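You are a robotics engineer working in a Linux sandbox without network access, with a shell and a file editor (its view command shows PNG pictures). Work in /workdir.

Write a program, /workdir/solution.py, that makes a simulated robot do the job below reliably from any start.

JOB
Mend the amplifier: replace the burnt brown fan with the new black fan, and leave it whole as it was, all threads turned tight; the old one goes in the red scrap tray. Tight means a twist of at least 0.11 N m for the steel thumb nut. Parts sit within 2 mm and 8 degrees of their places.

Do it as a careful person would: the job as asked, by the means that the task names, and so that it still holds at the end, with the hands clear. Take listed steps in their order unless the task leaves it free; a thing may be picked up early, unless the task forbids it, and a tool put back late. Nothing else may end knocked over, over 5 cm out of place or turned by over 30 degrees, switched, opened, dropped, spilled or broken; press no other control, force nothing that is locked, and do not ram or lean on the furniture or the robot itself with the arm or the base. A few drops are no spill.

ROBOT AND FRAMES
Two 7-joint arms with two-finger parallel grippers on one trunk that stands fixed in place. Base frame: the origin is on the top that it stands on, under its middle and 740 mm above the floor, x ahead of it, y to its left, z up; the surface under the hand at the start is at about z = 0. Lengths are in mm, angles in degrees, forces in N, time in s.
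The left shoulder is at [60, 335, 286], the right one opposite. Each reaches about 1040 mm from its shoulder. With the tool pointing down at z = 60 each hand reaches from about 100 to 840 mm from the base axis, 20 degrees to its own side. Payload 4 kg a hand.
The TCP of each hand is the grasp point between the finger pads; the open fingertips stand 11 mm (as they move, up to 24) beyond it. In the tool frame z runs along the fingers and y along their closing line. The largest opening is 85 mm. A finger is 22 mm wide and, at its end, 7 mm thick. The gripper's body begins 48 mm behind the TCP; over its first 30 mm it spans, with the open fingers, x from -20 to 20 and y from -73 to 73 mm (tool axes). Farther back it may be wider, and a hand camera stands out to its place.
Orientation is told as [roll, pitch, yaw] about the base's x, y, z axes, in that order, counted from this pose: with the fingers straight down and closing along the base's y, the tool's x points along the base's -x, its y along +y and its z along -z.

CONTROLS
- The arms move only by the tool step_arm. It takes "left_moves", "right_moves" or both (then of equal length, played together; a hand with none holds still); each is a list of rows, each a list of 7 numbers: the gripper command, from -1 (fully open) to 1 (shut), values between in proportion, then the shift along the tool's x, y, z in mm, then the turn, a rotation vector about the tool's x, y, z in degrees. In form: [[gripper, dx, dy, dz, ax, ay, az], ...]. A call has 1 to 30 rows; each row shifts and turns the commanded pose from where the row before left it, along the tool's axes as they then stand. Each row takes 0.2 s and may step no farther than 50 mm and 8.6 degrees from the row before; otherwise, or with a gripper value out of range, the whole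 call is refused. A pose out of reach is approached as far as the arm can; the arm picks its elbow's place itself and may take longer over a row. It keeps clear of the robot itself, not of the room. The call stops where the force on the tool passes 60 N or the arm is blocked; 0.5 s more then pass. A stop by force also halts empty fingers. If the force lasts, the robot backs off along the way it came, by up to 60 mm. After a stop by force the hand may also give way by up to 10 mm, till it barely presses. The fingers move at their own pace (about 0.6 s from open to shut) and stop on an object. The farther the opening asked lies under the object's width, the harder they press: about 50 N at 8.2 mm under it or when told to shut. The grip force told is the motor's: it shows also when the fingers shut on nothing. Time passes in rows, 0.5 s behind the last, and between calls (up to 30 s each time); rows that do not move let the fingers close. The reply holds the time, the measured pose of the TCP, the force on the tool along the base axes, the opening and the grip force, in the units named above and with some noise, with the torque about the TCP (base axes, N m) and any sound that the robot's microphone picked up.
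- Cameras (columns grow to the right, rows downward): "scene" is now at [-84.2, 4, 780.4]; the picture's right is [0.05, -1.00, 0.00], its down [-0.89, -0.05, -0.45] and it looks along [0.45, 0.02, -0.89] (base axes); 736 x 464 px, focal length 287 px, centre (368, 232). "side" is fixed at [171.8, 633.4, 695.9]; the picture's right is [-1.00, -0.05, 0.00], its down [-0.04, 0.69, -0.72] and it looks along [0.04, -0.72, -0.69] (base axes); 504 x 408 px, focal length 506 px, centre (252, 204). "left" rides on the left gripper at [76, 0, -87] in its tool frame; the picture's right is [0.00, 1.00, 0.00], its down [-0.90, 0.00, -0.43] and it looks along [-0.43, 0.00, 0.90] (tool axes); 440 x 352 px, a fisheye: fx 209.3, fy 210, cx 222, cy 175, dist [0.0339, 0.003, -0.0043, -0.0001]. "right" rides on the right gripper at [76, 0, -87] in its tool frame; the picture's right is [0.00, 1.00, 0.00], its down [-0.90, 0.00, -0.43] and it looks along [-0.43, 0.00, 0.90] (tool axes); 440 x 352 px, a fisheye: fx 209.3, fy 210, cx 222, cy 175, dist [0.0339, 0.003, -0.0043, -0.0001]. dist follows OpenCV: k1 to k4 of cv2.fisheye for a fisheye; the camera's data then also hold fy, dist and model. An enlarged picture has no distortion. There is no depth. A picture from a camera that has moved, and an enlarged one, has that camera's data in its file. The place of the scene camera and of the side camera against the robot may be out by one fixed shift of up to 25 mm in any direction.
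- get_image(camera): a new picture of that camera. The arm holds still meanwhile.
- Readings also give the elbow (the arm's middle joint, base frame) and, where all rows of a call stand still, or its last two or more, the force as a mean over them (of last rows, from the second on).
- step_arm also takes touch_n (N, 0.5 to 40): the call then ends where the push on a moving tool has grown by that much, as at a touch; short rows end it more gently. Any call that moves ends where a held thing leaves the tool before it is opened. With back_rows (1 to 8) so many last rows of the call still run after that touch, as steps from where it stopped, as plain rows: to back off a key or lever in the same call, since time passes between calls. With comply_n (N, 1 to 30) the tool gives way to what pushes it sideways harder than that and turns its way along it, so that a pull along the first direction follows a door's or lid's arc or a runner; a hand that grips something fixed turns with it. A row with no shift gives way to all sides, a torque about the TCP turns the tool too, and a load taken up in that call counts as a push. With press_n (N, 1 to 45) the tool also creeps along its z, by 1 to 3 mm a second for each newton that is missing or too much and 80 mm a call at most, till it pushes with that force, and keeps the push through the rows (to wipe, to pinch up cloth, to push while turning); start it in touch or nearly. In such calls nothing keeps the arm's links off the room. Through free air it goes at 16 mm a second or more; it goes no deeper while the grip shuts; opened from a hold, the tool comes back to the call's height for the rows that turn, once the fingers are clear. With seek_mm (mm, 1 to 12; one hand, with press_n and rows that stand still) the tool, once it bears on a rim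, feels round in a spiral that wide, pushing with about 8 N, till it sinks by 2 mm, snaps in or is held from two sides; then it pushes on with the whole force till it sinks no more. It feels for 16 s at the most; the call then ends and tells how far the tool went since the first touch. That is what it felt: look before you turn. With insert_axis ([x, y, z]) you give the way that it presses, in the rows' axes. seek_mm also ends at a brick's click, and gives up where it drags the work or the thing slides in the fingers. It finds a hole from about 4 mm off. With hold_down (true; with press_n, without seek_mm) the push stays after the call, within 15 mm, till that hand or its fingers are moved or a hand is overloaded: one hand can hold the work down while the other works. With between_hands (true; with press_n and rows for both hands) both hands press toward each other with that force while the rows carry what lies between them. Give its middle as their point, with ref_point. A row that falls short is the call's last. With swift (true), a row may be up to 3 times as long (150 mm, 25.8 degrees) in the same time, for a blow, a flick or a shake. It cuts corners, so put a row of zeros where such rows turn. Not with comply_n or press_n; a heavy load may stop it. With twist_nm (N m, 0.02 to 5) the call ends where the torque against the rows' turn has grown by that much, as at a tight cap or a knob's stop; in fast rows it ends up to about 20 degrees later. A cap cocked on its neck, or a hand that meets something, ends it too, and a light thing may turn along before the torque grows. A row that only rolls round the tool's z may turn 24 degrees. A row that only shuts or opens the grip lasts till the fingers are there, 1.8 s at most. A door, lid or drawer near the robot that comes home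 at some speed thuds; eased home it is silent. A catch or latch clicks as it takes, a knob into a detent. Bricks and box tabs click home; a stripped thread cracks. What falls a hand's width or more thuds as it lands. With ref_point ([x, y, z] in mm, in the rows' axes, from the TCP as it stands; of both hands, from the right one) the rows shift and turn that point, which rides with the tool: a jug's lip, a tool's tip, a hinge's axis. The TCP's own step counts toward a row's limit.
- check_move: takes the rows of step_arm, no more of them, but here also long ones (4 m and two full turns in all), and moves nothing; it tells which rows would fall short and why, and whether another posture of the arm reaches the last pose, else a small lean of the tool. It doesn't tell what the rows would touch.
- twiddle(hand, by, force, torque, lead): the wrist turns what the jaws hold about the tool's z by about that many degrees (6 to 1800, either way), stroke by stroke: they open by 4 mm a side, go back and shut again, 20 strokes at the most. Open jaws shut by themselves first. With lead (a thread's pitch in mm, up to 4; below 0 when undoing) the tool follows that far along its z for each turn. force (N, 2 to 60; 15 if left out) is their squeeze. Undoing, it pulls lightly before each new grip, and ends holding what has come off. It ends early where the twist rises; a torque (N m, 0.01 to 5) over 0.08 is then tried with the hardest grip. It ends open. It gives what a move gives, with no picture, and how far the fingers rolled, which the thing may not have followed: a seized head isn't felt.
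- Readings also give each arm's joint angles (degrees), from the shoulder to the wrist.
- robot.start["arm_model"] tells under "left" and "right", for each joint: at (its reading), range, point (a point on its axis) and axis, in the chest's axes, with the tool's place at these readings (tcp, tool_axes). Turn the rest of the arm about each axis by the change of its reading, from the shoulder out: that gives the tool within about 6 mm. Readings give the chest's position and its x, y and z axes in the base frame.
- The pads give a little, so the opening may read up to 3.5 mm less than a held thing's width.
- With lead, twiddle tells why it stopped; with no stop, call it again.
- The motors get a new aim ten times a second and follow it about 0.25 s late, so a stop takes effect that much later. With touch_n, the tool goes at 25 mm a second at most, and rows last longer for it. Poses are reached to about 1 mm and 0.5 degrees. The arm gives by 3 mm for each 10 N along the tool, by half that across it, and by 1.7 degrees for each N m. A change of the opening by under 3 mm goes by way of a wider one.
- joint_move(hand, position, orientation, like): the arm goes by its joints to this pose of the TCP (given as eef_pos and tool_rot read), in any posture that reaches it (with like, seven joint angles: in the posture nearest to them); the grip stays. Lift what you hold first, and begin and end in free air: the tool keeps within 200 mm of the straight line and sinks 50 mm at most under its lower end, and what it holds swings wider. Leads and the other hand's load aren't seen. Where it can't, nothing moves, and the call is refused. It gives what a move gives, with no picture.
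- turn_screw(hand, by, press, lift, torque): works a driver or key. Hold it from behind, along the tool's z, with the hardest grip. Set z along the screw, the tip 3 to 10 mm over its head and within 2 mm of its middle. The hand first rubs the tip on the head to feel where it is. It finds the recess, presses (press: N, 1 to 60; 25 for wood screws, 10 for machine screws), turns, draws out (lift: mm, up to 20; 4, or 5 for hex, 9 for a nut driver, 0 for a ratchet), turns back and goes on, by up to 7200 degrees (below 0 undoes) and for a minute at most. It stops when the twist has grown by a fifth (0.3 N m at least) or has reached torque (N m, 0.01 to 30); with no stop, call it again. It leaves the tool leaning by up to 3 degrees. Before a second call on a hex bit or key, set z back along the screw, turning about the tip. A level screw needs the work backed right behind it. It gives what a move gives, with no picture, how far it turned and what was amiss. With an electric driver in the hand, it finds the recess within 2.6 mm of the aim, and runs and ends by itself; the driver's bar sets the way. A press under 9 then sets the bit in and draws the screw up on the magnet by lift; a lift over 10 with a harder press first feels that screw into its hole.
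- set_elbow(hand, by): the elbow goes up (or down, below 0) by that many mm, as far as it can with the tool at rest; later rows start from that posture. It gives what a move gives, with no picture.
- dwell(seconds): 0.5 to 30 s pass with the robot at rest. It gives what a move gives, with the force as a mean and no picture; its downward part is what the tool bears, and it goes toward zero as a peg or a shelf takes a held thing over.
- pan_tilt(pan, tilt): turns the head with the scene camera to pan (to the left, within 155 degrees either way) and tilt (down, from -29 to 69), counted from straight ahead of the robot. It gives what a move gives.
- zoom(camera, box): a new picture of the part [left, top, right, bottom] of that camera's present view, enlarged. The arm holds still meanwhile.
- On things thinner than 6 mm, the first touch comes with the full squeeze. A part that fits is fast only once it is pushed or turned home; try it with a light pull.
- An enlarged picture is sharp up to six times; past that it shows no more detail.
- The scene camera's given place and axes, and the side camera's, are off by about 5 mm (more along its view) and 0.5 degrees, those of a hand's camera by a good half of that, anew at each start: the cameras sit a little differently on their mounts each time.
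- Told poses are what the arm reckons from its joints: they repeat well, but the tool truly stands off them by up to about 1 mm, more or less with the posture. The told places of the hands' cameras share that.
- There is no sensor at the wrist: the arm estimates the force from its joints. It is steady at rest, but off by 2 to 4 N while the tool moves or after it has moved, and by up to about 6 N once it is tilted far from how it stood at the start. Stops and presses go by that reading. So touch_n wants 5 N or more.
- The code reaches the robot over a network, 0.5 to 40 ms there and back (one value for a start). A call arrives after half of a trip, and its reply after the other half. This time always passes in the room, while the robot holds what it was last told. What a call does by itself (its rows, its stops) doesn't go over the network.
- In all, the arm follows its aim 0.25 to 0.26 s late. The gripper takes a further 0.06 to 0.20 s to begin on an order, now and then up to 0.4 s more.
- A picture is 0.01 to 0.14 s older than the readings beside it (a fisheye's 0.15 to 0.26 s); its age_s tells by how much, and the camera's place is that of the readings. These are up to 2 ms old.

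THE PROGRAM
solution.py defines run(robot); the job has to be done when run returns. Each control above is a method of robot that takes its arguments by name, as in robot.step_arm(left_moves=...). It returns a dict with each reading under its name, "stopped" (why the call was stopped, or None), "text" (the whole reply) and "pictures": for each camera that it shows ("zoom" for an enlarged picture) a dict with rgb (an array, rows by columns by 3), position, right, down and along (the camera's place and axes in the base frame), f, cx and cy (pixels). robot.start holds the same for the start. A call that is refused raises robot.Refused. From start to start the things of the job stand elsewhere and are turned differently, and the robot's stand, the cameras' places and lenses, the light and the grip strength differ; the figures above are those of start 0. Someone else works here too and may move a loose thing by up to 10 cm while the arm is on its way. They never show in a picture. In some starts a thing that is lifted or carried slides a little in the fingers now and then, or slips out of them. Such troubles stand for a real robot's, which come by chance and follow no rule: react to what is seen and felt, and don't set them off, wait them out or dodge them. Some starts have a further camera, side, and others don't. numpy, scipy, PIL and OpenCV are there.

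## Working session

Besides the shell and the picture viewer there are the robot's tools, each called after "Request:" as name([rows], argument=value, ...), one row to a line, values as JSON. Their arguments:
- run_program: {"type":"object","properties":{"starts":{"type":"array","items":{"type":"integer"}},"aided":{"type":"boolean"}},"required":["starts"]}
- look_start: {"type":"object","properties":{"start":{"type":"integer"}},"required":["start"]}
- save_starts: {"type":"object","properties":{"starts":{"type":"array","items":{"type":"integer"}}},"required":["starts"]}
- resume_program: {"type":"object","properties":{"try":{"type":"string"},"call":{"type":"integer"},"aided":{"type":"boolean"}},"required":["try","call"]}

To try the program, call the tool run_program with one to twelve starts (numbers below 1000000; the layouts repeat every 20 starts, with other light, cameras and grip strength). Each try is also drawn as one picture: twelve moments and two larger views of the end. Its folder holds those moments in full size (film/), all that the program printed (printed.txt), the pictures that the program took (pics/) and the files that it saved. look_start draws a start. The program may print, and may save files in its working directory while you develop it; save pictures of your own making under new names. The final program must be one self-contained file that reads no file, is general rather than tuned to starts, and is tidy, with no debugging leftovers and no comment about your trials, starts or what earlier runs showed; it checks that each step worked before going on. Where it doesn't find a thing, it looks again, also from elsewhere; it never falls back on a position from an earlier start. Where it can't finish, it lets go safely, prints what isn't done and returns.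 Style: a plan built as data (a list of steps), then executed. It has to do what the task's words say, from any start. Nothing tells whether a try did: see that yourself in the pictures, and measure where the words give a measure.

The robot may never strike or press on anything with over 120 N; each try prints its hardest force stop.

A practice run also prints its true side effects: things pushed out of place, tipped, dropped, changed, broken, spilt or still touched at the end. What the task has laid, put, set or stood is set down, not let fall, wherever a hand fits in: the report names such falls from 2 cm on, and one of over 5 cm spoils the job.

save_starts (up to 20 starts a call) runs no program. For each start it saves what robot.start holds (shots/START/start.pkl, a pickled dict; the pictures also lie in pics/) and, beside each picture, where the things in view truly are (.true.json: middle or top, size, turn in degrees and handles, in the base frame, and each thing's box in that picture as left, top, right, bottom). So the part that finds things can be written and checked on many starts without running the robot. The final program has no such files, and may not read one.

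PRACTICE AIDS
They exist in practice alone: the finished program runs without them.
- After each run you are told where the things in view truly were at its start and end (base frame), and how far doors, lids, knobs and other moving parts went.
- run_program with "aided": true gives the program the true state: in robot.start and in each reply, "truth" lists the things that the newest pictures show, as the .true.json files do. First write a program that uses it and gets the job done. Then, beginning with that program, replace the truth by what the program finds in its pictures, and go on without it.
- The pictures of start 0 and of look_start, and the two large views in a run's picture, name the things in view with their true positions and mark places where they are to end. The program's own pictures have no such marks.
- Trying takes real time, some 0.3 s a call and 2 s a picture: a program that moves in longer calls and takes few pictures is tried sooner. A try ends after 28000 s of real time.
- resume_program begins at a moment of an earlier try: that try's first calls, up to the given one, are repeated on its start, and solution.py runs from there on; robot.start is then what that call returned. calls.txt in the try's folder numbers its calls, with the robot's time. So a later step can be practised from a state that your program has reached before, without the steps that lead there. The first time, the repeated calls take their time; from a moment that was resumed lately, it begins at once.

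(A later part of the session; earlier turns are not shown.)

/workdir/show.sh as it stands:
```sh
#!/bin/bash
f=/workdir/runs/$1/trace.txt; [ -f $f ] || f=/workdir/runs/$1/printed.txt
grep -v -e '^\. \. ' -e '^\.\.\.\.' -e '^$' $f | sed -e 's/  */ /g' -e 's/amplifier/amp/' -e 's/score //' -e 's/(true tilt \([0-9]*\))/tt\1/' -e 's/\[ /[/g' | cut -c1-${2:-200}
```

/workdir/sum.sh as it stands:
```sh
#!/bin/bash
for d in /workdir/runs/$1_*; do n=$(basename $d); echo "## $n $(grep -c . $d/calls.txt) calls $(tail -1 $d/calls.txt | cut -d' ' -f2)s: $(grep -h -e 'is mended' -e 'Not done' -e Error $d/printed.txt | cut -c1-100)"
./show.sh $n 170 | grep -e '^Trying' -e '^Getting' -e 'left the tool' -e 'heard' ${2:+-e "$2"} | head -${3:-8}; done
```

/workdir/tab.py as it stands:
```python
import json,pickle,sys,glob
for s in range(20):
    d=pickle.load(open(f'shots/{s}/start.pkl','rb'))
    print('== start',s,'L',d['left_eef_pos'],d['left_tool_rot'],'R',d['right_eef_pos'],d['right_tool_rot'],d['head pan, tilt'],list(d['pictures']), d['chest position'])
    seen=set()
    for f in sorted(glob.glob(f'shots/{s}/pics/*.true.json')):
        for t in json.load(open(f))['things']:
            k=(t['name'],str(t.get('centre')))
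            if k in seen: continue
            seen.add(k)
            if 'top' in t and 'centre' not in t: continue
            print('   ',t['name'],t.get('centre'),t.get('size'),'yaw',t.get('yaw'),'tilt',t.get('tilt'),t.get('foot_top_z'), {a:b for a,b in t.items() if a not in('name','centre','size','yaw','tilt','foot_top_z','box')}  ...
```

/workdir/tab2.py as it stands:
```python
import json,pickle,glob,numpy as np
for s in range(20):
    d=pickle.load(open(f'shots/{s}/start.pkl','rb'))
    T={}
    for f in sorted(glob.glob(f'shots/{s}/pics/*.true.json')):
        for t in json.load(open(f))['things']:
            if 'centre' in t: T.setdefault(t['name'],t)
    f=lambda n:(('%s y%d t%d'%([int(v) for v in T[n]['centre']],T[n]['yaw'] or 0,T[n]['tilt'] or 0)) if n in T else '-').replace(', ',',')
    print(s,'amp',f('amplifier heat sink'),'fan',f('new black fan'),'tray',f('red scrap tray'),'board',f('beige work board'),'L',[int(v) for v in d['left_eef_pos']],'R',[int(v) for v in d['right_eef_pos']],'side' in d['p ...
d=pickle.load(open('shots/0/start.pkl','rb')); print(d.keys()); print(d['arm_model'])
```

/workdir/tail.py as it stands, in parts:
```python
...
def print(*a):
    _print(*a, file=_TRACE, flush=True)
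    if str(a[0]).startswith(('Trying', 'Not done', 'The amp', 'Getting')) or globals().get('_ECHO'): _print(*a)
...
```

Request:
run_program(starts=[96,97,98,99,100,101,102,103,104,105,106,107])

```text
start 96: the program ran to its end; ended at 714 s after 439 calls; force stops 0; side effects: none; picture: runs/043_start96/film.png
truly, at the start (base frame, mm): new black fan middle [446.0, 77.0, 17.0], turned -147.0 degrees; grey fan guard middle [329.0, 120.0, 69.0], turned -90.0 degrees; steel thumb nut middle [309.0, 140.0, 82.0], turned -90.0 degrees; steel thumb nut middle [349.0, 100.0, 82.0], turned -90.0 degrees; burnt brown fan middle [329.0, 120.0, 55.0], turned -90.0 degrees; red scrap tray top [319.0, -95.0, 14.0], turned -90.0 degrees; red scrap tray middle [319.0, -94.0, 21.0], turned -90.0 degrees; amplifier heat sink middle [329.0, 120.0, 43.0], turned -90.0 degrees; red trackball ball middle [583.0, 453.0, 24.0], turned 1.0 degrees; small white dish middle [583.0, 453.0, 10.0], turned 1.0 degrees; beige work board middle [349.0, 146.0, 6.0], turned -99.0 degrees; teal t-shirt middle [328.0, 618.0, 44.0], its own corners (two of the hem, then the upper outer ends) [[235.0, 610.0, 3.0], [339.0, 636.0, 2.0], [248.0, 492.0, 12.0], [260.0, 677.0, 1.0]], the middle of its top edge [438.0, 586.0, 4.0], 12% lying open; folded teal t-shirt middle [330.0, -353.0, 29.0], turned -179.0 degrees
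truly, at the end (base frame, mm): new black fan middle [329.0, 123.0, 55.0], turned -96.0 degrees; grey fan guard middle [329.0, 123.0, 69.0], turned -96.0 degrees; steel thumb nut middle [311.0, 145.0, 82.0], turned 120.0 degrees; steel thumb nut middle [347.0, 101.0, 82.0], turned 139.0 degrees; burnt brown fan middle [321.0, -92.0, 24.0], turned 178.0 degrees; red scrap tray top [320.0, -95.0, 14.0], turned -89.0 degrees; red scrap tray middle [320.0, -94.0, 21.0], turned -89.0 degrees; amplifier heat sink middle [329.0, 123.0, 43.0], turned -96.0 degrees; beige work board middle [349.0, 147.0, 6.0], turned -99.0 degrees; teal t-shirt middle [328.0, 618.0, 44.0], its own corners (two of the hem, then the upper outer ends) [[235.0, 610.0, 3.0], [339.0, 636.0, 2.0], [248.0, 492.0, 12.0], [260.0, 677.0, 1.0]], the middle of its top edge [438.0, 586.0, 4.0], 12% lying open; folded teal t-shirt middle [330.0, -353.0, 29.0], turned -179.0 degrees; folded teal t-shirt middle [334.0, -359.0, 9.0], turned 179.0 degrees; red trackball ball middle [583.0, 453.0, 24.0], turned 1.0 degrees; small white dish middle [583.0, 453.0, 10.0], turned 1.0 degrees
The amplifier is mended.

start 97: the program ran to its end; ended at 704 s after 434 calls; force stops 0; side effects: none; picture: runs/043_start97/film.png
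truly, at the start (base frame, mm): new black fan middle [198.0, 168.0, 10.0], turned 31.0 degrees; grey fan guard middle [329.0, 20.0, 69.0], turned -90.0 degrees; steel thumb nut middle [309.0, 40.0, 82.0], turned -90.0 degrees; steel thumb nut middle [349.0, 0.0, 82.0], turned -90.0 degrees; burnt brown fan middle [329.0, 20.0, 55.0], turned -90.0 degrees; red scrap tray top [319.0, -195.0, 14.0], turned -90.0 degrees; red scrap tray middle [319.0, -194.0, 21.0], turned -90.0 degrees; grey t-shirt middle [614.0, -448.0, 54.0], its own corners (two of the hem, then the upper outer ends) [[697.0, -487.0, 2.0], [673.0, -469.0, 2.0], [703.0, -400.0, 26.0], [692.0, -407.0, 1.0]], the middle of its top edge [584.0, -438.0, 88.0], 10% lying open; folded teal t-shirt middle [330.0, -453.0, 29.0], turned -179.0 degrees; amplifier heat sink middle [329.0, 20.0, 43.0], turned -90.0 degrees; folded teal t-shirt middle [334.0, -459.0, 9.0], turned 179.0 degrees; beige work board middle [364.0, 60.0, 6.0], turned -95.0 degrees
truly, at the end (base frame, mm): new black fan middle [326.0, 20.0, 55.0], turned -1.0 degrees; grey fan guard middle [326.0, 20.0, 69.0], turned -91.0 degrees; steel thumb nut middle [307.0, 40.0, 82.0], turned 143.0 degrees; steel thumb nut middle [346.0, -1.0, 82.0], turned 113.0 degrees; burnt brown fan middle [321.0, -191.0, 24.0], turned 178.0 degrees; red scrap tray top [320.0, -194.0, 14.0], turned -90.0 degrees; red scrap tray middle [320.0, -194.0, 21.0], turned -90.0 degrees; amplifier heat sink middle [326.0, 19.0, 43.0], turned -91.0 degrees; teal t-shirt middle [328.0, 518.0, 44.0], its own corners (two of the hem, then the upper outer ends) [[235.0, 510.0, 3.0], [339.0, 536.0, 2.0], [248.0, 392.0, 12.0], [260.0, 577.0, 1.0]], the middle of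 its top edge [438.0, 486.0, 4.0], 12% lying open; beige work board middle [364.0, 61.0, 6.0], turned -95.0 degrees; folded teal t-shirt middle [330.0, -453.0, 29.0], turned -179.0 degrees; folded teal t-shirt middle [334.0, -459.0, 9.0], turned 179.0 degrees; red trackball ball middle [613.0, 350.0, 24.0], turned -7.0 degrees; small white dish middle [613.0, 350.0, 10.0], turned -7.0 degrees
The amplifier is mended.

start 98: the program ran to its end; ended at 696 s after 434 calls; force stops 0; side effects: none; picture: runs/043_start98/film.png
truly, at the start (base frame, mm): new black fan middle [432.0, 111.0, 17.0], turned -134.0 degrees; grey fan guard middle [329.0, 20.0, 69.0], turned -90.0 degrees; steel thumb nut middle [309.0, 40.0, 82.0], turned -90.0 degrees; steel thumb nut middle [349.0, 0.0, 82.0], turned -90.0 degrees; burnt brown fan middle [329.0, 20.0, 55.0], turned -90.0 degrees; red scrap tray top [319.0, -195.0, 13.0], turned -90.0 degrees; amplifier heat sink middle [329.0, 20.0, 43.0], turned -90.0 degrees; beige work board middle [322.0, 39.0, 6.0], turned -91.0 degrees; red trackball ball middle [535.0, 342.0, 24.0], turned 17.0 degrees; small white dish middle [535.0, 342.0, 10.0], turned 17.0 degrees; red scrap tray middle [319.0, -194.0, 20.0], turned -90.0 degrees; teal t-shirt middle [328.0, 518.0, 44.0], its own corners (two of the hem, then the upper outer ends) [[235.0, 510.0, 3.0], [339.0, 536.0, 2.0], [248.0, 392.0, 12.0], [260.0, 577.0, 1.0]], the middle of its top edge [438.0, 486.0, 4.0], 12% lying open
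truly, at the end (base frame, mm): new black fan middle [329.0, 19.0, 55.0], turned -94.0 degrees; grey fan guard middle [329.0, 19.0, 69.0], turned -95.0 degrees; steel thumb nut middle [310.0, 41.0, 82.0], turned 98.0 degrees; steel thumb nut middle [347.0, -2.0, 82.0], turned 155.0 degrees; burnt brown fan middle [320.0, -193.0, 23.0], turned 179.0 degrees; red scrap tray top [320.0, -193.0, 13.0], turned -90.0 degrees; red scrap tray middle [320.0, -193.0, 20.0], turned -90.0 degrees; amplifier heat sink middle [329.0, 19.0, 43.0], turned -94.0 degrees; teal t-shirt middle [328.0, 518.0, 44.0], its own corners (two of the hem, then the upper outer ends) [[235.0, 510.0, 3.0], [339.0, 536.0, 2.0], [248.0, 392.0, 12.0], [260.0, 577.0, 1.0]], the middle of its top edge [438.0, 486.0, 4.0], 12% lying open; beige work board middle [323.0, 39.0, 6.0], turned -91.0 degrees; folded teal t-shirt middle [330.0, -453.0, 29.0], turned -179.0 degrees; red trackball ball middle [535.0, 342.0, 24.0], turned 17.0 degrees; folded teal t-shirt middle [334.0, -459.0, 9.0], turned 179.0 degrees; small white dish middle [535.0, 342.0, 10.0], turned 17.0 degrees
The amplifier is mended.

start 99: the program ran to its end; ended at 708 s after 440 calls; force stops 0; side effects: none; picture: runs/043_start99/film.png
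truly, at the start (base frame, mm): new black fan middle [388.0, 243.0, 17.0], turned 14.0 degrees; grey fan guard middle [329.0, 70.0, 69.0], turned -90.0 degrees; steel thumb nut middle [309.0, 90.0, 82.0], turned -90.0 degrees; steel thumb nut middle [349.0, 50.0, 82.0], turned -90.0 degrees; burnt brown fan middle [329.0, 70.0, 55.0], turned -90.0 degrees; red scrap tray top [319.0, -145.0, 15.0], turned -90.0 degrees; red scrap tray middle [319.0, -145.0, 22.0], turned -90.0 degrees; amplifier heat sink middle [329.0, 70.0, 43.0], turned -90.0 degrees; beige work board middle [304.0, 132.0, 6.0], turned -91.0 degrees; red trackball ball middle [532.0, 455.0, 24.0], turned -28.0 degrees; small white dish middle [532.0, 455.0, 10.0], turned -28.0 degrees; teal t-shirt middle [329.0, 568.0, 44.0], its own corners (two of the hem, then the upper outer ends) [[235.0, 560.0, 3.0], [339.0, 586.0, 2.0], [248.0, 442.0, 12.0], [260.0, 627.0, 1.0]], the middle of its top edge [438.0, 536.0, 4.0], 12% lying open
truly, at the end (base frame, mm): new black fan middle [329.0, 73.0, 55.0], turned 1.0 degrees; grey fan guard middle [328.0, 73.0, 69.0], turned -89.0 degrees; steel thumb nut middle [308.0, 92.0, 82.0], turned 117.0 degrees; steel thumb nut middle [349.0, 53.0, 82.0], turned 118.0 degrees; burnt brown fan middle [322.0, -145.0, 25.0], turned 180.0 degrees; red scrap tray top [320.0, -145.0, 15.0], turned -90.0 degrees; red scrap tray middle [320.0, -145.0, 22.0], turned -90.0 degrees; amplifier heat sink middle [328.0, 73.0, 43.0], turned -89.0 degrees; teal t-shirt middle [329.0, 568.0, 44.0], its own corners (two of the hem, then the upper outer ends) [[235.0, 560.0, 3.0], [339.0, 586.0, 2.0], [248.0, 442.0, 12.0], [260.0, 627.0, 1.0]], the middle of its top edge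 [438.0, 536.0, 4.0], 12% lying open; red trackball ball middle [532.0, 455.0, 24.0], turned -28.0 degrees; beige work board middle [305.0, 132.0, 6.0], turned -91.0 degrees; folded teal t-shirt middle [330.0, -403.0, 29.0], turned -179.0 degrees; small white dish middle [532.0, 455.0, 10.0], turned -28.0 degrees; folded teal t-shirt middle [334.0, -409.0, 9.0], turned 179.0 degrees
The amplifier is mended.

start 100: the program ran to its end; ended at 718 s after 455 calls; force stops 0; side effects: none; picture: runs/043_start100/film.png
truly, at the start (base frame, mm): new black fan middle [204.0, 251.0, 16.0], turned 114.0 degrees; grey fan guard middle [329.0, 20.0, 69.0], turned -90.0 degrees; steel thumb nut middle [309.0, 40.0, 82.0], turned -90.0 degrees; steel thumb nut middle [349.0, 0.0, 82.0], turned -90.0 degrees; burnt brown fan middle [329.0, 20.0, 55.0], turned -90.0 degrees; red scrap tray top [319.0, -195.0, 14.0], turned -90.0 degrees; red scrap tray middle [319.0, -194.0, 21.0], turned -90.0 degrees; amplifier heat sink middle [329.0, 20.0, 43.0], turned -90.0 degrees; beige work board middle [346.0, 70.0, 6.0], turned -82.0 degrees; folded teal t-shirt middle [330.0, -453.0, 29.0], turned -179.0 degrees; folded teal t-shirt middle [334.0, -459.0, 9.0], turned 179.0 degrees; grey t-shirt middle [614.0, -448.0, 54.0], its own corners (two of the hem, then the upper outer ends) [[697.0, -487.0, 2.0], [673.0, -469.0, 2.0], [703.0, -400.0, 26.0], [692.0, -407.0, 1.0]], the middle of its top edge [584.0, -438.0, 88.0], 10% lying open
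truly, at the end (base frame, mm): new black fan middle [328.0, 19.0, 55.0], turned 88.0 degrees; grey fan guard middle [328.0, 19.0, 69.0], turned -92.0 degrees; steel thumb nut middle [309.0, 40.0, 82.0], turned 120.0 degrees; steel thumb nut middle [347.0, -1.0, 82.0], turned 34.0 degrees; burnt brown fan middle [320.0, -192.0, 24.0], turned 180.0 degrees; red scrap tray top [320.0, -193.0, 14.0], turned -90.0 degrees; red scrap tray middle [319.0, -192.0, 21.0], turned -90.0 degrees; amplifier heat sink middle [328.0, 19.0, 43.0], turned -92.0 degrees; teal t-shirt middle [328.0, 518.0, 44.0], its own corners (two of the hem, then the upper outer ends) [[235.0, 510.0, 3.0], [339.0, 536.0, 2.0], [248.0, 392.0, 12.0], [260.0, 577.0, 1.0]], the middle of its top edge [438.0, 486.0, 4.0], 12% lying open; beige work board middle [346.0, 71.0, 6.0], turned -82.0 degrees; folded teal t-shirt middle [330.0, -453.0, 29.0], turned -179.0 degrees; folded teal t-shirt middle [334.0, -459.0, 9.0], turned 179.0 degrees; red trackball ball middle [602.0, 366.0, 24.0], turned -6.0 degrees; small white dish middle [602.0, 366.0, 10.0], turned -6.0 degrees
Trying to put the guard back: the guard is no longer where it was.
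The amplifier is mended.

start 101: the program ran to its end; ended at 699 s after 442 calls; force stops 0; side effects: none; picture: runs/043_start101/film.png
truly, at the start (base frame, mm): new black fan middle [191.0, 212.0, 15.0], turned -36.0 degrees; grey fan guard middle [329.0, 20.0, 69.0], turned -90.0 degrees; steel thumb nut middle [309.0, 40.0, 82.0], turned -90.0 degrees; steel thumb nut middle [349.0, 0.0, 82.0], turned -90.0 degrees; burnt brown fan middle [329.0, 20.0, 55.0], turned -90.0 degrees; red scrap tray top [319.0, -195.0, 13.0], turned -90.0 degrees; red scrap tray middle [319.0, -194.0, 20.0], turned -90.0 degrees; amplifier heat sink middle [329.0, 20.0, 43.0], turned -90.0 degrees; beige work board middle [311.0, 40.0, 6.0], turned -92.0 degrees; red trackball ball middle [555.0, 384.0, 24.0], turned -29.0 degrees; small white dish middle [555.0, 384.0, 10.0], turned -29.0 degrees; folded teal t-shirt middle [330.0, -453.0, 29.0], turned -179.0 degrees; folded teal t-shirt middle [334.0, -459.0, 9.0], turned 179.0 degrees; grey t-shirt middle [614.0, -449.0, 54.0], its own corners (two of the hem, then the upper outer ends) [[697.0, -487.0, 2.0], [672.0, -470.0, 2.0], [703.0, -400.0, 26.0], [692.0, -407.0, 1.0]], the middle of its top edge [584.0, -439.0, 88.0], 10% lying open; teal t-shirt middle [329.0, 518.0, 44.0], its own corners (two of the hem, then the upper outer ends) [[235.0, 510.0, 3.0], [339.0, 536.0, 2.0], [248.0, 392.0, 12.0], [260.0, 577.0, 1.0]], the middle of its top edge [438.0, 486.0, 4.0], 12% lying open
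truly, at the end (base frame, mm): new black fan middle [330.0, 21.0, 55.0], turned -94.0 degrees; grey fan guard middle [330.0, 21.0, 69.0], turned -94.0 degrees; steel thumb nut middle [311.0, 42.0, 82.0], turned 120.0 degrees; steel thumb nut middle [348.0, 0.0, 82.0], turned 162.0 degrees; burnt brown fan middle [320.0, -193.0, 23.0], turned 180.0 degrees; red scrap tray top [320.0, -193.0, 13.0], turned -90.0 degrees; red scrap tray middle [320.0, -193.0, 20.0], turned -90.0 degrees; amplifier heat sink middle [329.0, 21.0, 43.0], turned -94.0 degrees; teal t-shirt middle [329.0, 518.0, 44.0], its own corners (two of the hem, then the upper outer ends) [[235.0, 510.0, 3.0], [339.0, 536.0, 2.0], [248.0, 392.0, 12.0], [260.0, 577.0, 1.0]], the middle of its top edge [438.0, 486.0, 4.0], 12% lying open; beige work board middle [312.0, 41.0, 6.0], turned -92.0 degrees; folded teal t-shirt middle [330.0, -453.0, 29.0], turned -179.0 degrees; red trackball ball middle [555.0, 384.0, 24.0], turned -29.0 degrees; folded teal t-shirt middle [334.0, -459.0, 9.0], turned 179.0 degrees; small white dish middle [555.0, 384.0, 10.0], turned -29.0 degrees
Trying to put the guard back: the guard is no longer where it was.
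The amplifier is mended.

start 102: the program ran to its end; ended at 682 s after 432 calls; force stops 0; side effects: none; picture: runs/043_start102/film.png
truly, at the start (base frame, mm): new black fan middle [425.0, 116.0, 17.0], turned -167.0 degrees; grey fan guard middle [329.0, -80.0, 69.0], turned -90.0 degrees; steel thumb nut middle [309.0, -60.0, 82.0], turned -90.0 degrees; steel thumb nut middle [349.0, -100.0, 82.0], turned -90.0 degrees; burnt brown fan middle [329.0, -80.0, 55.0], turned -90.0 degrees; red scrap tray top [319.0, -295.0, 14.0], turned -90.0 degrees; red scrap tray middle [319.0, -294.0, 21.0], turned -90.0 degrees; folded teal t-shirt middle [330.0, -553.0, 29.0], turned -179.0 degrees; folded teal t-shirt middle [334.0, -559.0, 9.0], turned 179.0 degrees; grey t-shirt middle [614.0, -548.0, 54.0], its own corners (two of the hem, then the upper outer ends) [[697.0, -587.0, 2.0], [673.0, -569.0, 2.0], [703.0, -500.0, 26.0], [692.0, -507.0, 1.0]], the middle of its top edge [584.0, -538.0, 88.0], 10% lying open; beige work board middle [355.0, -39.0, 6.0], turned -94.0 degrees; amplifier heat sink middle [329.0, -80.0, 43.0], turned -90.0 degrees; red trackball ball middle [612.0, 272.0, 24.0], turned 14.0 degrees
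truly, at the end (base frame, mm): new black fan middle [320.0, -80.0, 55.0], turned 171.0 degrees; grey fan guard middle [320.0, -80.0, 69.0], turned -99.0 degrees; steel thumb nut middle [304.0, -57.0, 82.0], turned 133.0 degrees; steel thumb nut middle [337.0, -103.0, 82.0], turned 9.0 degrees; burnt brown fan middle [321.0, -292.0, 24.0], turned 180.0 degrees; red scrap tray top [320.0, -293.0, 14.0], turned -90.0 degrees; red scrap tray middle [320.0, -292.0, 21.0], turned -90.0 degrees; amplifier heat sink middle [321.0, -80.0, 43.0], turned -99.0 degrees; teal t-shirt middle [329.0, 418.0, 44.0], its own corners (two of the hem, then the upper outer ends) [[235.0, 410.0, 3.0], [339.0, 436.0, 2.0], [248.0, 292.0, 12.0], [260.0, 477.0, 1.0]], the middle of its top edge [438.0, 386.0, 4.0], 12% lying open; beige work board middle [356.0, -38.0, 6.0], turned -94.0 degrees; folded teal t-shirt middle [330.0, -553.0, 29.0], turned -179.0 degrees; folded teal t-shirt middle [334.0, -559.0, 9.0], turned 179.0 degrees; red trackball ball middle [612.0, 272.0, 24.0], turned 14.0 degrees; small white dish middle [612.0, 272.0, 10.0], turned 14.0 degrees
The amplifier is mended.

start 103: the program ran to its end; ended at 787 s after 514 calls; force stops 0; side effects: none; picture: runs/043_start103/film.png
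truly, at the start (base frame, mm): new black fan middle [380.0, 213.0, 17.0], turned 39.0 degrees; grey fan guard middle [329.0, 20.0, 69.0], turned -90.0 degrees; steel thumb nut middle [309.0, 40.0, 82.0], turned -90.0 degrees; steel thumb nut middle [349.0, 0.0, 82.0], turned -90.0 degrees; burnt brown fan middle [329.0, 20.0, 55.0], turned -90.0 degrees; red scrap tray top [319.0, -195.0, 13.0], turned -90.0 degrees; red trackball ball middle [611.0, 332.0, 24.0], turned -3.0 degrees; small white dish middle [611.0, 332.0, 10.0], turned -3.0 degrees; red scrap tray middle [319.0, -194.0, 20.0], turned -90.0 degrees; amplifier heat sink middle [329.0, 20.0, 43.0], turned -90.0 degrees; beige work board middle [381.0, 46.0, 6.0], turned -88.0 degrees; teal t-shirt middle [328.0, 518.0, 44.0], its own corners (two of the hem, then the upper outer ends) [[235.0, 510.0, 3.0], [339.0, 536.0, 2.0], [248.0, 392.0, 12.0], [260.0, 577.0, 1.0]], the middle of its top edge [438.0, 486.0, 4.0], 12% lying open; folded teal t-shirt middle [330.0, -453.0, 29.0], turned -179.0 degrees
truly, at the end (base frame, mm): new black fan middle [324.0, 21.0, 55.0], turned -4.0 degrees; grey fan guard middle [324.0, 21.0, 69.0], turned -94.0 degrees; steel thumb nut middle [305.0, 42.0, 82.0], turned 122.0 degrees; steel thumb nut middle [342.0, 0.0, 82.0], turned 156.0 degrees; burnt brown fan middle [320.0, -191.0, 23.0], turned 180.0 degrees; red scrap tray top [320.0, -193.0, 13.0], turned -90.0 degrees; red scrap tray middle [320.0, -192.0, 20.0], turned -90.0 degrees; amplifier heat sink middle [323.0, 21.0, 43.0], turned -94.0 degrees; teal t-shirt middle [328.0, 518.0, 44.0], its own corners (two of the hem, then the upper outer ends) [[235.0, 510.0, 3.0], [339.0, 536.0, 2.0],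 [248.0, 392.0, 12.0], [260.0, 577.0, 1.0]], the middle of its top edge [438.0, 486.0, 4.0], 12% lying open; beige work board middle [382.0, 47.0, 6.0], turned -88.0 degrees; folded teal t-shirt middle [330.0, -453.0, 29.0], turned -179.0 degrees; folded teal t-shirt middle [334.0, -459.0, 9.0], turned 179.0 degrees; red trackball ball middle [611.0, 332.0, 24.0], turned -3.0 degrees; small white dish middle [611.0, 332.0, 10.0], turned -3.0 degrees
Trying to put the guard back: the guard slipped out of the fingers.
Trying to put the guard back: the guard had shifted in the fingers.
Trying to screw the first nut tight: the fingers closed to 0 mm on what should be the first nut.
The amplifier is mended.

start 104: the program ran to its end; ended at 681 s after 426 calls; force stops 0; side effects: none; picture: runs/043_start104/film.png
truly, at the start (base frame, mm): new black fan middle [237.0, 182.0, 17.0], turned 46.0 degrees; grey fan guard middle [329.0, 20.0, 69.0], turned -90.0 degrees; steel thumb nut middle [309.0, 40.0, 82.0], turned -90.0 degrees; steel thumb nut middle [349.0, 0.0, 82.0], turned -90.0 degrees; burnt brown fan middle [329.0, 20.0, 55.0], turned -90.0 degrees; red scrap tray top [319.0, -195.0, 13.0], turned -90.0 degrees; red scrap tray middle [319.0, -194.0, 20.0], turned -90.0 degrees; beige work board middle [360.0, 48.0, 6.0], turned -86.0 degrees; amplifier heat sink middle [329.0, 20.0, 43.0], turned -90.0 degrees; red trackball ball middle [568.0, 371.0, 24.0], turned -23.0 degrees; small white dish middle [568.0, 371.0, 10.0], turned -23.0 degrees; folded teal t-shirt middle [330.0, -453.0, 29.0], turned -179.0 degrees; folded teal t-shirt middle [334.0, -459.0, 9.0], turned 179.0 degrees; grey t-shirt middle [614.0, -448.0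, 54.0], its own corners (two of the hem, then the upper outer ends) [[697.0, -487.0, 2.0], [673.0, -469.0, 2.0], [703.0, -400.0, 26.0], [692.0, -407.0, 1.0]], the middle of its top edge [584.0, -438.0, 88.0], 10% lying open; teal t-shirt middle [328.0, 518.0, 44.0], its own corners (two of the hem, then the upper outer ends) [[235.0, 510.0, 3.0], [339.0, 536.0, 2.0], [248.0, 392.0, 12.0], [260.0, 577.0, 1.0]], the middle of its top edge [438.0, 486.0, 4.0], 12% lying open
truly, at the end (base frame, mm): new black fan middle [322.0, 18.0, 55.0], turned -5.0 degrees; grey fan guard middle [322.0, 19.0, 69.0], turned -96.0 degrees; steel thumb nut middle [305.0, 40.0, 82.0], turned 123.0 degrees; steel thumb nut middle [341.0, -4.0, 82.0], turned 151.0 degrees; burnt brown fan middle [321.0, -192.0, 23.0], turned -180.0 degrees; red scrap tray top [320.0, -193.0, 13.0], turned -90.0 degrees; red scrap tray middle [320.0, -193.0, 20.0], turned -90.0 degrees; amplifier heat sink middle [323.0, 18.0, 43.0], turned -95.0 degrees; teal t-shirt middle [328.0, 518.0, 44.0], its own corners (two of the hem, then the upper outer ends) [[235.0, 510.0, 3.0], [339.0, 536.0, 2.0], [248.0, 392.0, 12.0], [260.0, 577.0, 1.0]], the middle of its top edge [438.0, 486.0, 4.0], 12% lying open; beige work board middle [361.0, 49.0, 6.0], turned -86.0 degrees; folded teal t-shirt middle [330.0, -453.0, 29.0], turned -179.0 degrees; folded teal t-shirt middle [334.0, -459.0, 9.0], turned 179.0 degrees; red trackball ball middle [568.0, 371.0, 24.0], turned -23.0 degrees; small white dish middle [568.0, 371.0, 10.0], turned -23.0 degrees
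The amplifier is mended.

start 105: the program ran to its end; ended at 707 s after 444 calls; force stops 0; side effects: none; picture: runs/043_start105/film.png
truly, at the start (base frame, mm): new black fan middle [345.0, 211.0, 17.0], turned -134.0 degrees; grey fan guard middle [329.0, 70.0, 69.0], turned -90.0 degrees; steel thumb nut middle [309.0, 90.0, 82.0], turned -90.0 degrees; steel thumb nut middle [349.0, 50.0, 82.0], turned -90.0 degrees; burnt brown fan middle [329.0, 70.0, 55.0], turned -90.0 degrees; red scrap tray top [319.0, -145.0, 14.0], turned -90.0 degrees; red scrap tray middle [319.0, -144.0, 21.0], turned -90.0 degrees; amplifier heat sink middle [329.0, 70.0, 43.0], turned -90.0 degrees; beige work board middle [343.0, 98.0, 6.0], turned -88.0 degrees; red trackball ball middle [546.0, 428.0, 24.0], turned -30.0 degrees; small white dish middle [546.0, 428.0, 10.0], turned -30.0 degrees; folded teal t-shirt middle [330.0, -403.0, 29.0], turned -179.0 degrees; grey t-shirt middle [614.0, -398.0, 54.0], its own corners (two of the hem, then the upper outer ends) [[697.0, -437.0, 2.0], [673.0, -419.0, 2.0], [703.0, -350.0, 26.0], [692.0, -357.0, 1.0]], the middle of its top edge [584.0, -388.0, 88.0], 10% lying open; folded teal t-shirt middle [334.0, -409.0, 9.0], turned 179.0 degrees
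truly, at the end (base frame, mm): new black fan middle [325.0, 71.0, 55.0], turned 176.0 degrees; grey fan guard middle [324.0, 71.0, 69.0], turned -94.0 degrees; steel thumb nut middle [305.0, 92.0, 82.0], turned 145.0 degrees; steel thumb nut middle [343.0, 50.0, 82.0], turned 144.0 degrees; burnt brown fan middle [320.0, -143.0, 23.0], turned -90.0 degrees; red scrap tray top [320.0, -143.0, 13.0], turned -90.0 degrees; red scrap tray middle [320.0, -143.0, 20.0], turned -90.0 degrees; amplifier heat sink middle [324.0, 71.0, 43.0], turned -94.0 degrees; teal t-shirt middle [328.0, 568.0, 44.0], its own corners (two of the hem, then the upper outer ends) [[235.0, 560.0, 3.0], [339.0, 586.0, 2.0], [248.0, 442.0, 12.0], [260.0, 627.0, 1.0]], the middle of its top edge [438.0, 536.0, 4.0], 12% lying open; beige work board middle [343.0, 99.0, 6.0], turned -88.0 degrees; red trackball ball middle [546.0, 428.0, 24.0], turned -30.0 degrees; folded teal t-shirt middle [330.0, -403.0, 29.0], turned -179.0 degrees; folded teal t-shirt middle [334.0, -409.0, 9.0], turned 179.0 degrees; small white dish middle [546.0, 428.0, 10.0], turned -30.0 degrees
The amplifier is mended.

start 106: the program ran to its end; ended at 751 s after 461 calls; force stops 0; side effects: none; picture: runs/043_start106/film.png
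truly, at the start (base frame, mm): new black fan middle [446.0, 99.0, 16.0], turned 41.0 degrees; grey fan guard middle [329.0, 120.0, 69.0], turned -90.0 degrees; steel thumb nut middle [309.0, 140.0, 82.0], turned -90.0 degrees; steel thumb nut middle [349.0, 100.0, 82.0], turned -90.0 degrees; burnt brown fan middle [329.0, 120.0, 55.0], turned -90.0 degrees; red scrap tray top [319.0, -94.0, 14.0], turned -90.0 degrees; red scrap tray middle [319.0, -94.0, 21.0], turned -90.0 degrees; red trackball ball middle [599.0, 478.0, 24.0], turned 8.0 degrees; beige work board middle [332.0, 161.0, 6.0], turned -93.0 degrees; amplifier heat sink middle [329.0, 120.0, 43.0], turned -90.0 degrees; small white dish middle [599.0, 478.0, 10.0], turned 8.0 degrees; teal t-shirt middle [328.0, 618.0, 44.0], its own corners (two of the hem, then the upper outer ends) [[235.0, 610.0, 3.0], [339.0, 636.0, 2.0], [248.0, 492.0, 12.0], [260.0, 677.0, 1.0]], the middle of its top edge [438.0, 586.0, 4.0], 12% lying open; folded teal t-shirt middle [330.0, -353.0, 29.0], turned -179.0 degrees; folded teal t-shirt middle [334.0, -359.0, 9.0], turned 179.0 degrees
truly, at the end (base frame, mm): new black fan middle [328.0, 119.0, 55.0], turned 90.0 degrees; grey fan guard middle [327.0, 120.0, 69.0], turned -90.0 degrees; steel thumb nut middle [308.0, 140.0, 82.0], turned 101.0 degrees; steel thumb nut middle [348.0, 100.0, 82.0], turned 124.0 degrees; burnt brown fan middle [321.0, -93.0, 24.0], turned -180.0 degrees; red scrap tray top [320.0, -92.0, 14.0], turned -90.0 degrees; red scrap tray middle [320.0, -92.0, 21.0], turned -90.0 degrees; amplifier heat sink middle [328.0, 120.0, 43.0], turned -90.0 degrees; beige work board middle [333.0, 162.0, 6.0], turned -93.0 degrees; teal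 t-shirt middle [328.0, 618.0, 44.0], its own corners (two of the hem, then the upper outer ends) [[235.0, 610.0, 3.0], [339.0, 636.0, 2.0], [248.0, 492.0, 12.0], [260.0, 677.0, 1.0]], the middle of its top edge [438.0, 586.0, 4.0], 12% lying open; folded teal t-shirt middle [330.0, -353.0, 29.0], turned -179.0 degrees; folded teal t-shirt middle [334.0, -359.0, 9.0], turned 179.0 degrees; red trackball ball middle [599.0, 478.0, 24.0], turned 8.0 degrees; small white dish middle [599.0, 478.0, 10.0], turned 8.0 degrees
Trying to put the guard back: the guard slipped out of the fingers.
The amplifier is mended.

start 107: the program ran to its end; ended at 692 s after 438 calls; force stops 0; side effects: none; picture: runs/043_start107/film.png
truly, at the start (base frame, mm): new black fan middle [397.0, 193.0, 17.0], turned -87.0 degrees; grey fan guard middle [329.0, -30.0, 69.0], turned -90.0 degrees; steel thumb nut middle [309.0, -10.0, 82.0], turned -90.0 degrees; steel thumb nut middle [349.0, -50.0, 82.0], turned -90.0 degrees; burnt brown fan middle [329.0, -30.0, 55.0], turned -90.0 degrees; red scrap tray top [494.0, 13.0, 9.0], turned -3.0 degrees; red scrap tray middle [495.0, 13.0, 16.0], turned -3.0 degrees; beige work board middle [364.0, 12.0, 6.0], turned -83.0 degrees; amplifier heat sink middle [329.0, -30.0, 43.0], turned -90.0 degrees; red trackball ball middle [570.0, 323.0, 24.0], turned -4.0 degrees; small white dish middle [570.0, 323.0, 10.0], turned -4.0 degrees; teal t-shirt middle [328.0, 468.0, 44.0], its own corners (two of the hem, then the upper outer ends) [[235.0, 460.0, 3.0], [339.0, 486.0, 2.0], [248.0, 342.0, 12.0], [260.0, 527.0, 1.0]], the middle of its top edge [438.0, 436.0, 4.0], 12% lying open
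truly, at the end (base frame, mm): new black fan middle [327.0, -33.0, 55.0], turned -89.0 degrees; grey fan guard middle [327.0, -33.0, 69.0], turned -89.0 degrees; steel thumb nut middle [307.0, -13.0, 82.0], turned 115.0 degrees; steel thumb nut middle [347.0, -53.0, 82.0], turned 134.0 degrees; burnt brown fan middle [497.0, 13.0, 19.0], turned -92.0 degrees; red scrap tray top [496.0, 13.0, 9.0], turned -2.0 degrees; red scrap tray middle [496.0, 13.0, 16.0], turned -2.0 degrees; beige work board middle [365.0, 13.0, 6.0], turned -83.0 degrees; amplifier heat sink middle [327.0, -33.0, 43.0], turned -89.0 degrees; teal t-shirt middle [328.0, 468.0, 44.0], its own corners (two of the hem, then the upper outer ends) [[235.0, 460.0, 3.0], [339.0, 486.0, 2.0], [248.0, 342.0, 12.0], [260.0, 527.0, 1.0]], the middle of its top edge [438.0, 436.0, 4.0], 12% lying open; red trackball ball middle [570.0, 323.0, 24.0], turned -4.0 degrees; small white dish middle [570.0, 323.0, 10.0], turned -4.0 degrees
The amplifier is mended.
```

```bash
cd /workdir; ls runs/043_start103 runs/043_start103/film; python3 - <<'E'
import cv2,numpy as np,glob
ims=[]
for s in range(96,108):
    im=cv2.imread(f'runs/043_start{s}/film.png'); h,w=im.shape[:2]
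    ims.append(im[600:,:])
print(ims[0].shape)
E
ls runs/043_start103/pics | tail -12; grep -n "yaw\|past" sum.sh tab.py tab2.py | head -20
```

```text
runs/043_start103:
calls.txt
film
film.png
pics
printed.txt
solution.py

runs/043_start103/film:
00_0s.png
01_33s.png
02_57s.png
03_94s.png
04_137s.png
05_200s.png
06_253s.png
07_347s.png
08_477s.png
09_628s.png
10_696s.png
11_787s.png
(400, 1280, 3)
495_zoom.json
495_zoom.png
547_zoom.json
547_zoom.png
558_zoom.json
558_zoom.png
559_zoom.json
559_zoom.png
562_zoom.json
562_zoom.png
565_zoom.json
565_zoom.png
tab.py:12:            print('   ',t['name'],t.get('centre'),t.get('size'),'yaw',t.get('yaw'),'tilt',t.get('tilt'),t.get('foot_top_z'), {a:b for a,b in t.items() if a not in('name','centre','size','yaw','tilt','foot_top_z','box')} or '')
tab2.py:8:    f=lambda n:(('%s y%d t%d'%([int(v) for v in T[n]['centre']],T[n]['yaw'] or 0,T[n]['tilt'] or 0)) if n in T else '-').replace(', ',',')
```

View /workdir/runs/043_start103/film.png

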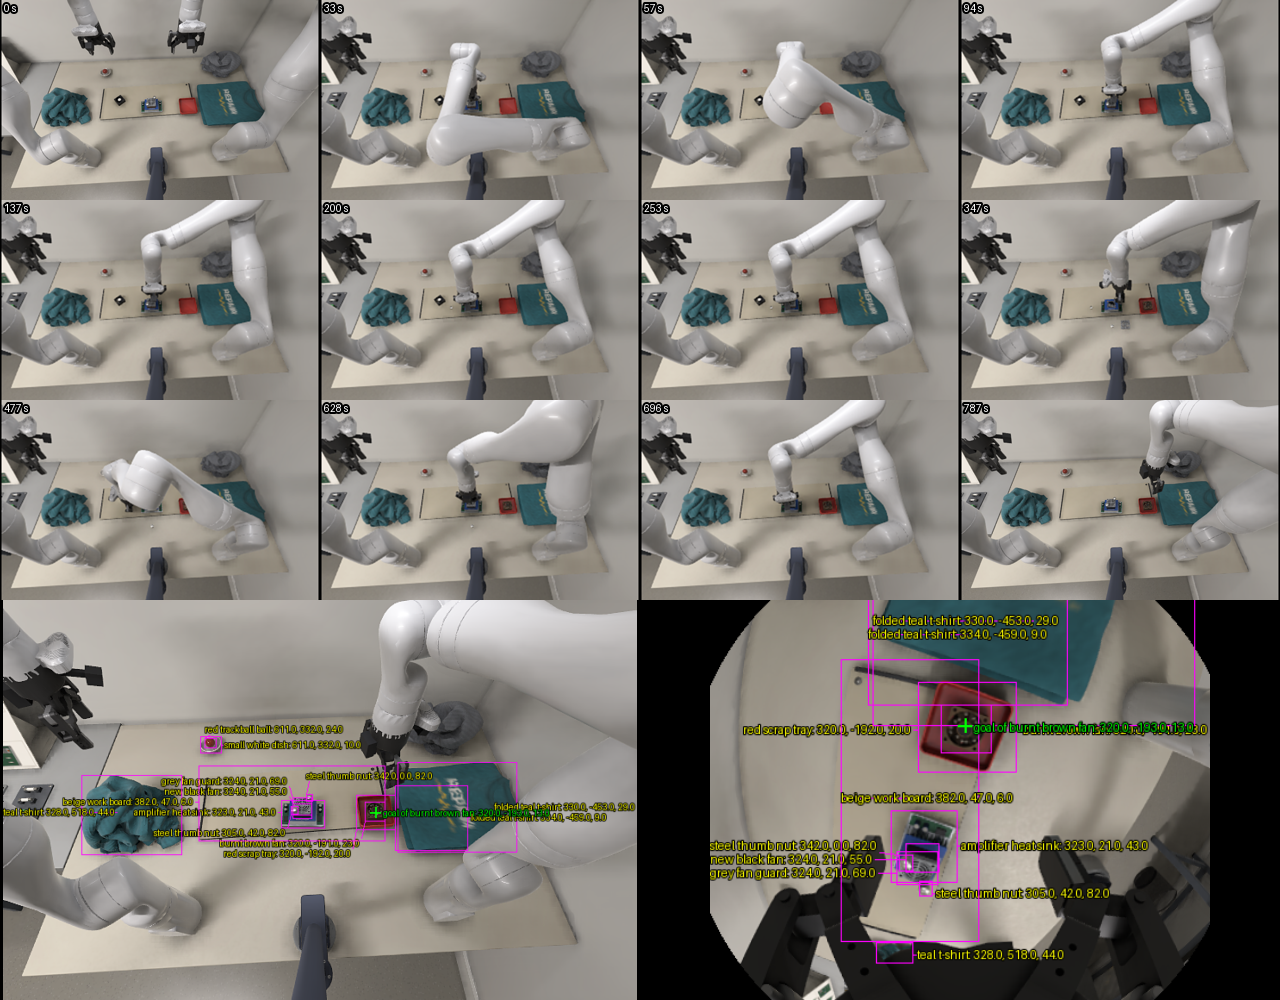

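```bash
cd /workdir; python3 - <<'E'
import cv2,numpy as np,glob
tiles=[]
for s in range(96,108):
    fs=sorted(glob.glob(f'runs/043_start{s}/pics/*_zoom.png'))
    pair=[cv2.resize(cv2.imread(f),(215,215),interpolation=cv2.INTER_AREA) for f in (fs[-4],fs[-1])]
    t=np.hstack(pair); cv2.putText(t,str(s),(3,16),0,0.6,(0,255,255),2); tiles.append(t)
cv2.imwrite('/tmp/o.png',np.vstack([np.hstack(tiles[i:i+3]) for i in range(0,12,3)]))
E
for s in 100 102 96; do echo "== $s"; tail -75 runs/043_start$s/calls.txt | awk '{printf "%s:%s ", $2,substr($4,1,4)} END{print ""}'; done; cat runs/043_start103/printed.txt | head -20; md5sum solution.py runs/043_start103/solution.py
```

```text
== 100
586.1:step 587.5:step 587.5:chec 589.9:step 591.6:step 591.6:zoom 592.0:zoom 593.2:step 594.5:step 596.5:step 597.6:step 598.6:step 599.5:step 601.9:step 603.4:step 609.9:step 614.4:step 616.3:step 620.1:step 620.8:step 625.2:step 626.5:step 630.3:step 631.0:step 635.4:step 636.7:step 640.6:step 641.3:step 646.2:step 647.6:step 651.4:step 652.1:step 656.3:step 657.8:step 661.8:step 662.5:step 666.8:step 668.3:step 672.1:step 672.9:step 677.1:step 678.5:step 682.3:step 683.0:step 686.3:step 687.7:step 689.7:step 690.4:step 692.8:step 694.8:step 696.8:step 697.5:step 699.4:step 700.5:step 700.5:chec 701.9:step 701.9:zoom 703.8:step 703.8:chec 705.5:step 706.4:step 708.4:step 709.7:step 710.6:step 710.6:chec 711.6:step 711.6:zoom 711.9:zoom 712.7:chec 714.4:step 714.4:zoom 714.7:chec 715.6:step 715.6:zoom 717.5:step 
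== 102
550.7:chec 553.0:step 554.8:step 554.8:zoom 555.2:zoom 556.3:step 557.6:step 558.5:step 560.6:step 561.8:step 562.7:step 563.6:step 564.6:step 566.9:step 568.1:step 574.7:step 579.2:step 580.6:step 584.2:step 584.9:step 589.1:step 590.4:step 594.1:step 594.8:step 598.9:step 600.5:step 604.2:step 604.9:step 609.5:step 611.0:step 614.8:step 615.5:step 619.8:step 621.5:step 625.2:step 625.9:step 630.2:step 631.6:step 635.3:step 636.0:step 640.4:step 642.1:step 645.9:step 646.6:step 650.6:step 651.9:step 653.9:step 654.6:step 657.4:step 658.7:step 660.8:step 662.2:step 664.1:step 665.2:step 665.2:chec 666.2:step 666.2:zoom 667.9:step 667.9:chec 669.6:step 670.8:step 672.5:step 673.7:step 674.6:step 674.6:chec 675.6:step 675.6:zoom 676.0:zoom 676.7:chec 678.4:step 678.4:zoom 678.7:chec 679.7:step 679.7:zoom 681.8:step 
== 96
574.5:step 575.9:step 576.8:step 577.7:step 579.5:step 580.8:step 581.7:step 582.7:step 583.6:step 586.1:step 587.5:step 594.0:step 599.1:step 600.4:step 604.4:step 605.9:step 611.3:step 612.9:step 616.9:step 617.6:step 622.3:step 623.8:step 627.8:step 628.5:step 633.1:step 634.6:step 638.7:step 639.4:step 644.3:step 645.8:step 649.8:step 650.6:step 655.1:step 656.5:step 660.5:step 661.2:step 665.9:step 667.2:step 671.3:step 672.0:step 675.5:step 677.0:step 679.1:step 679.8:step 682.3:step 683.8:step 686.1:step 686.8:step 689.2:step 691.1:step 693.2:step 693.9:step 694.9:step 696.0:step 696.0:chec 697.5:step 697.5:zoom 699.4:step 699.4:chec 701.4:step 702.5:step 704.5:step 705.8:step 706.7:step 706.8:chec 707.7:step 707.7:zoom 708.1:zoom 708.9:chec 710.8:step 710.8:zoom 711.2:chec 712.1:step 712.1:zoom 714.1:step 
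Trying to put the guard back: the guard slipped out of the fingers.
Trying to put the guard back: the guard had shifted in the fingers.
Trying to screw the first nut tight: the fingers closed to 0 mm on what should be the first nut.
The amplifier is mended.
fdfc1fe7a8fe5b79c3378878eb47daf0  solution.py
fdfc1fe7a8fe5b79c3378878eb47daf0  runs/043_start103/solution.py
```

View /tmp/o.png

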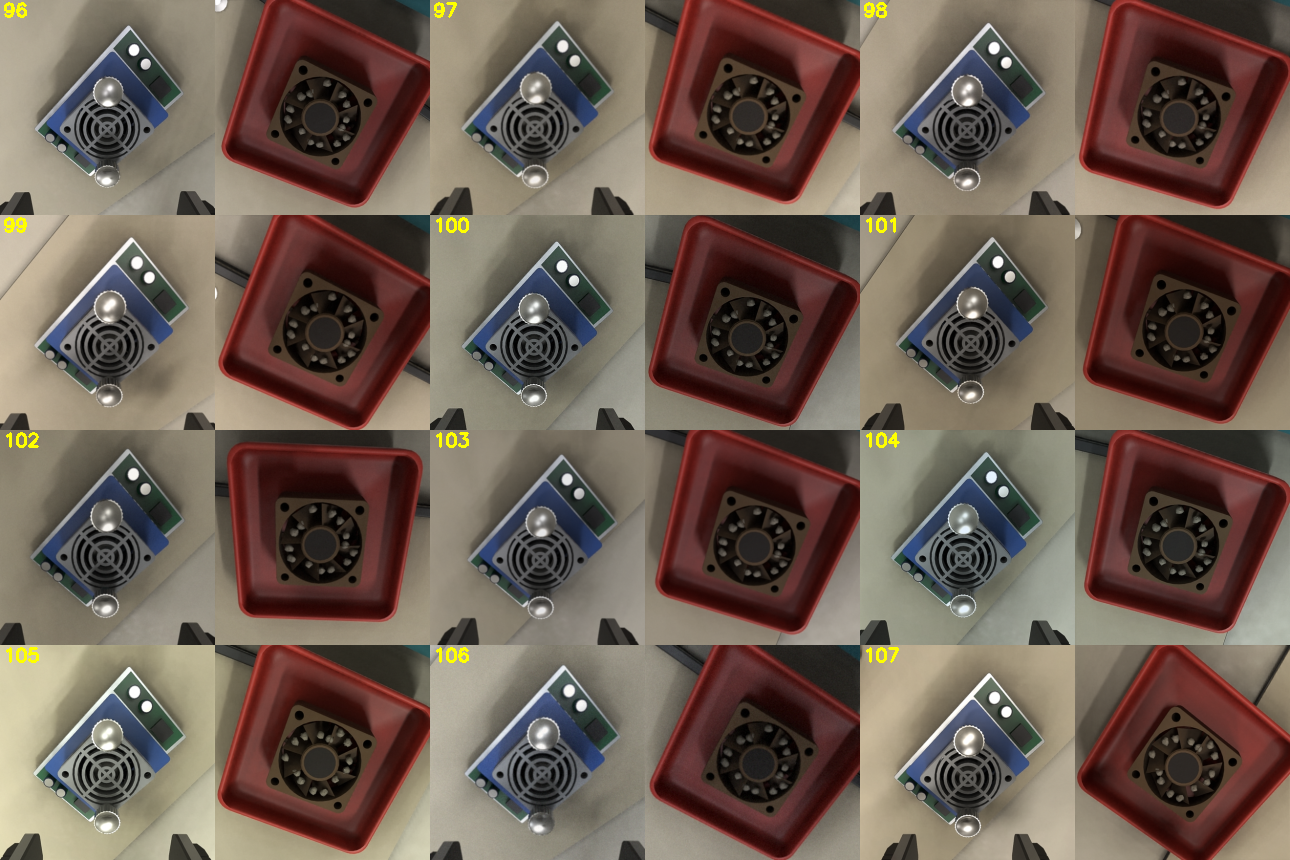

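```bash
cd /workdir; tail -1 runs/043_start100/calls.txt; tail -1 runs/043_start102/calls.txt; cat > x8.py <<'E'
import numpy as np
def state(robot):
    T=robot.get_image(camera='right')['truth']
    amp=[t for t in T if t['name']=='amplifier heat sink'][0]
    nuts=sorted([t for t in T if t['name']=='steel thumb nut'],key=lambda t:t['centre'][0])
    print('amp yaw',amp['yaw'],'nuts',[(t['centre'],t['yaw'],'against amp',(t['yaw']-amp['yaw'])%360) for t in nuts])
    return nuts
def over(robot,x,y):
    b=float(np.degrees(np.arctan2(y+335,x-60)))
    return robot.joint_move(hand='right',position=[float(x),float(y),200.0],orientation=[0.0,0.0,(b+360)%360-180],like=[b,20,0,90,0,70,0])
def run(robot):
    nuts=state(robot)
    for i in range(len(nuts)):
        x,y,z=nuts[i]['centre']; over(robot,x,y)
        g=1-2*32/85
        r=robot.step_arm(right_moves=[[g,0,0,0,0,0,0]]*3+[[g,0,0,10,0,0,0]]*7+[[g,0,0,3,0,0,0]]*10)
        print('at',r['right_eef_pos'],r['stopped'])
        r=robot.twiddle(hand='right',by=120,force=15,torque=0.12,lead=0.7)
        print(' | '.join(l for l in r['text'].split('\n') if l and not l.startswith(('left_','right_','chest','head','time','left j','right j'))))
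        robot.step_arm(right_moves=[[g,0,0,0,0,0,0]]*2+[[g,0,0,-10,0,0,0]]*10)
        nuts=state(robot)
E
cp x8.py solution.py
```

```text
455 717.5 s step_arm
432 681.8 s step_arm
```

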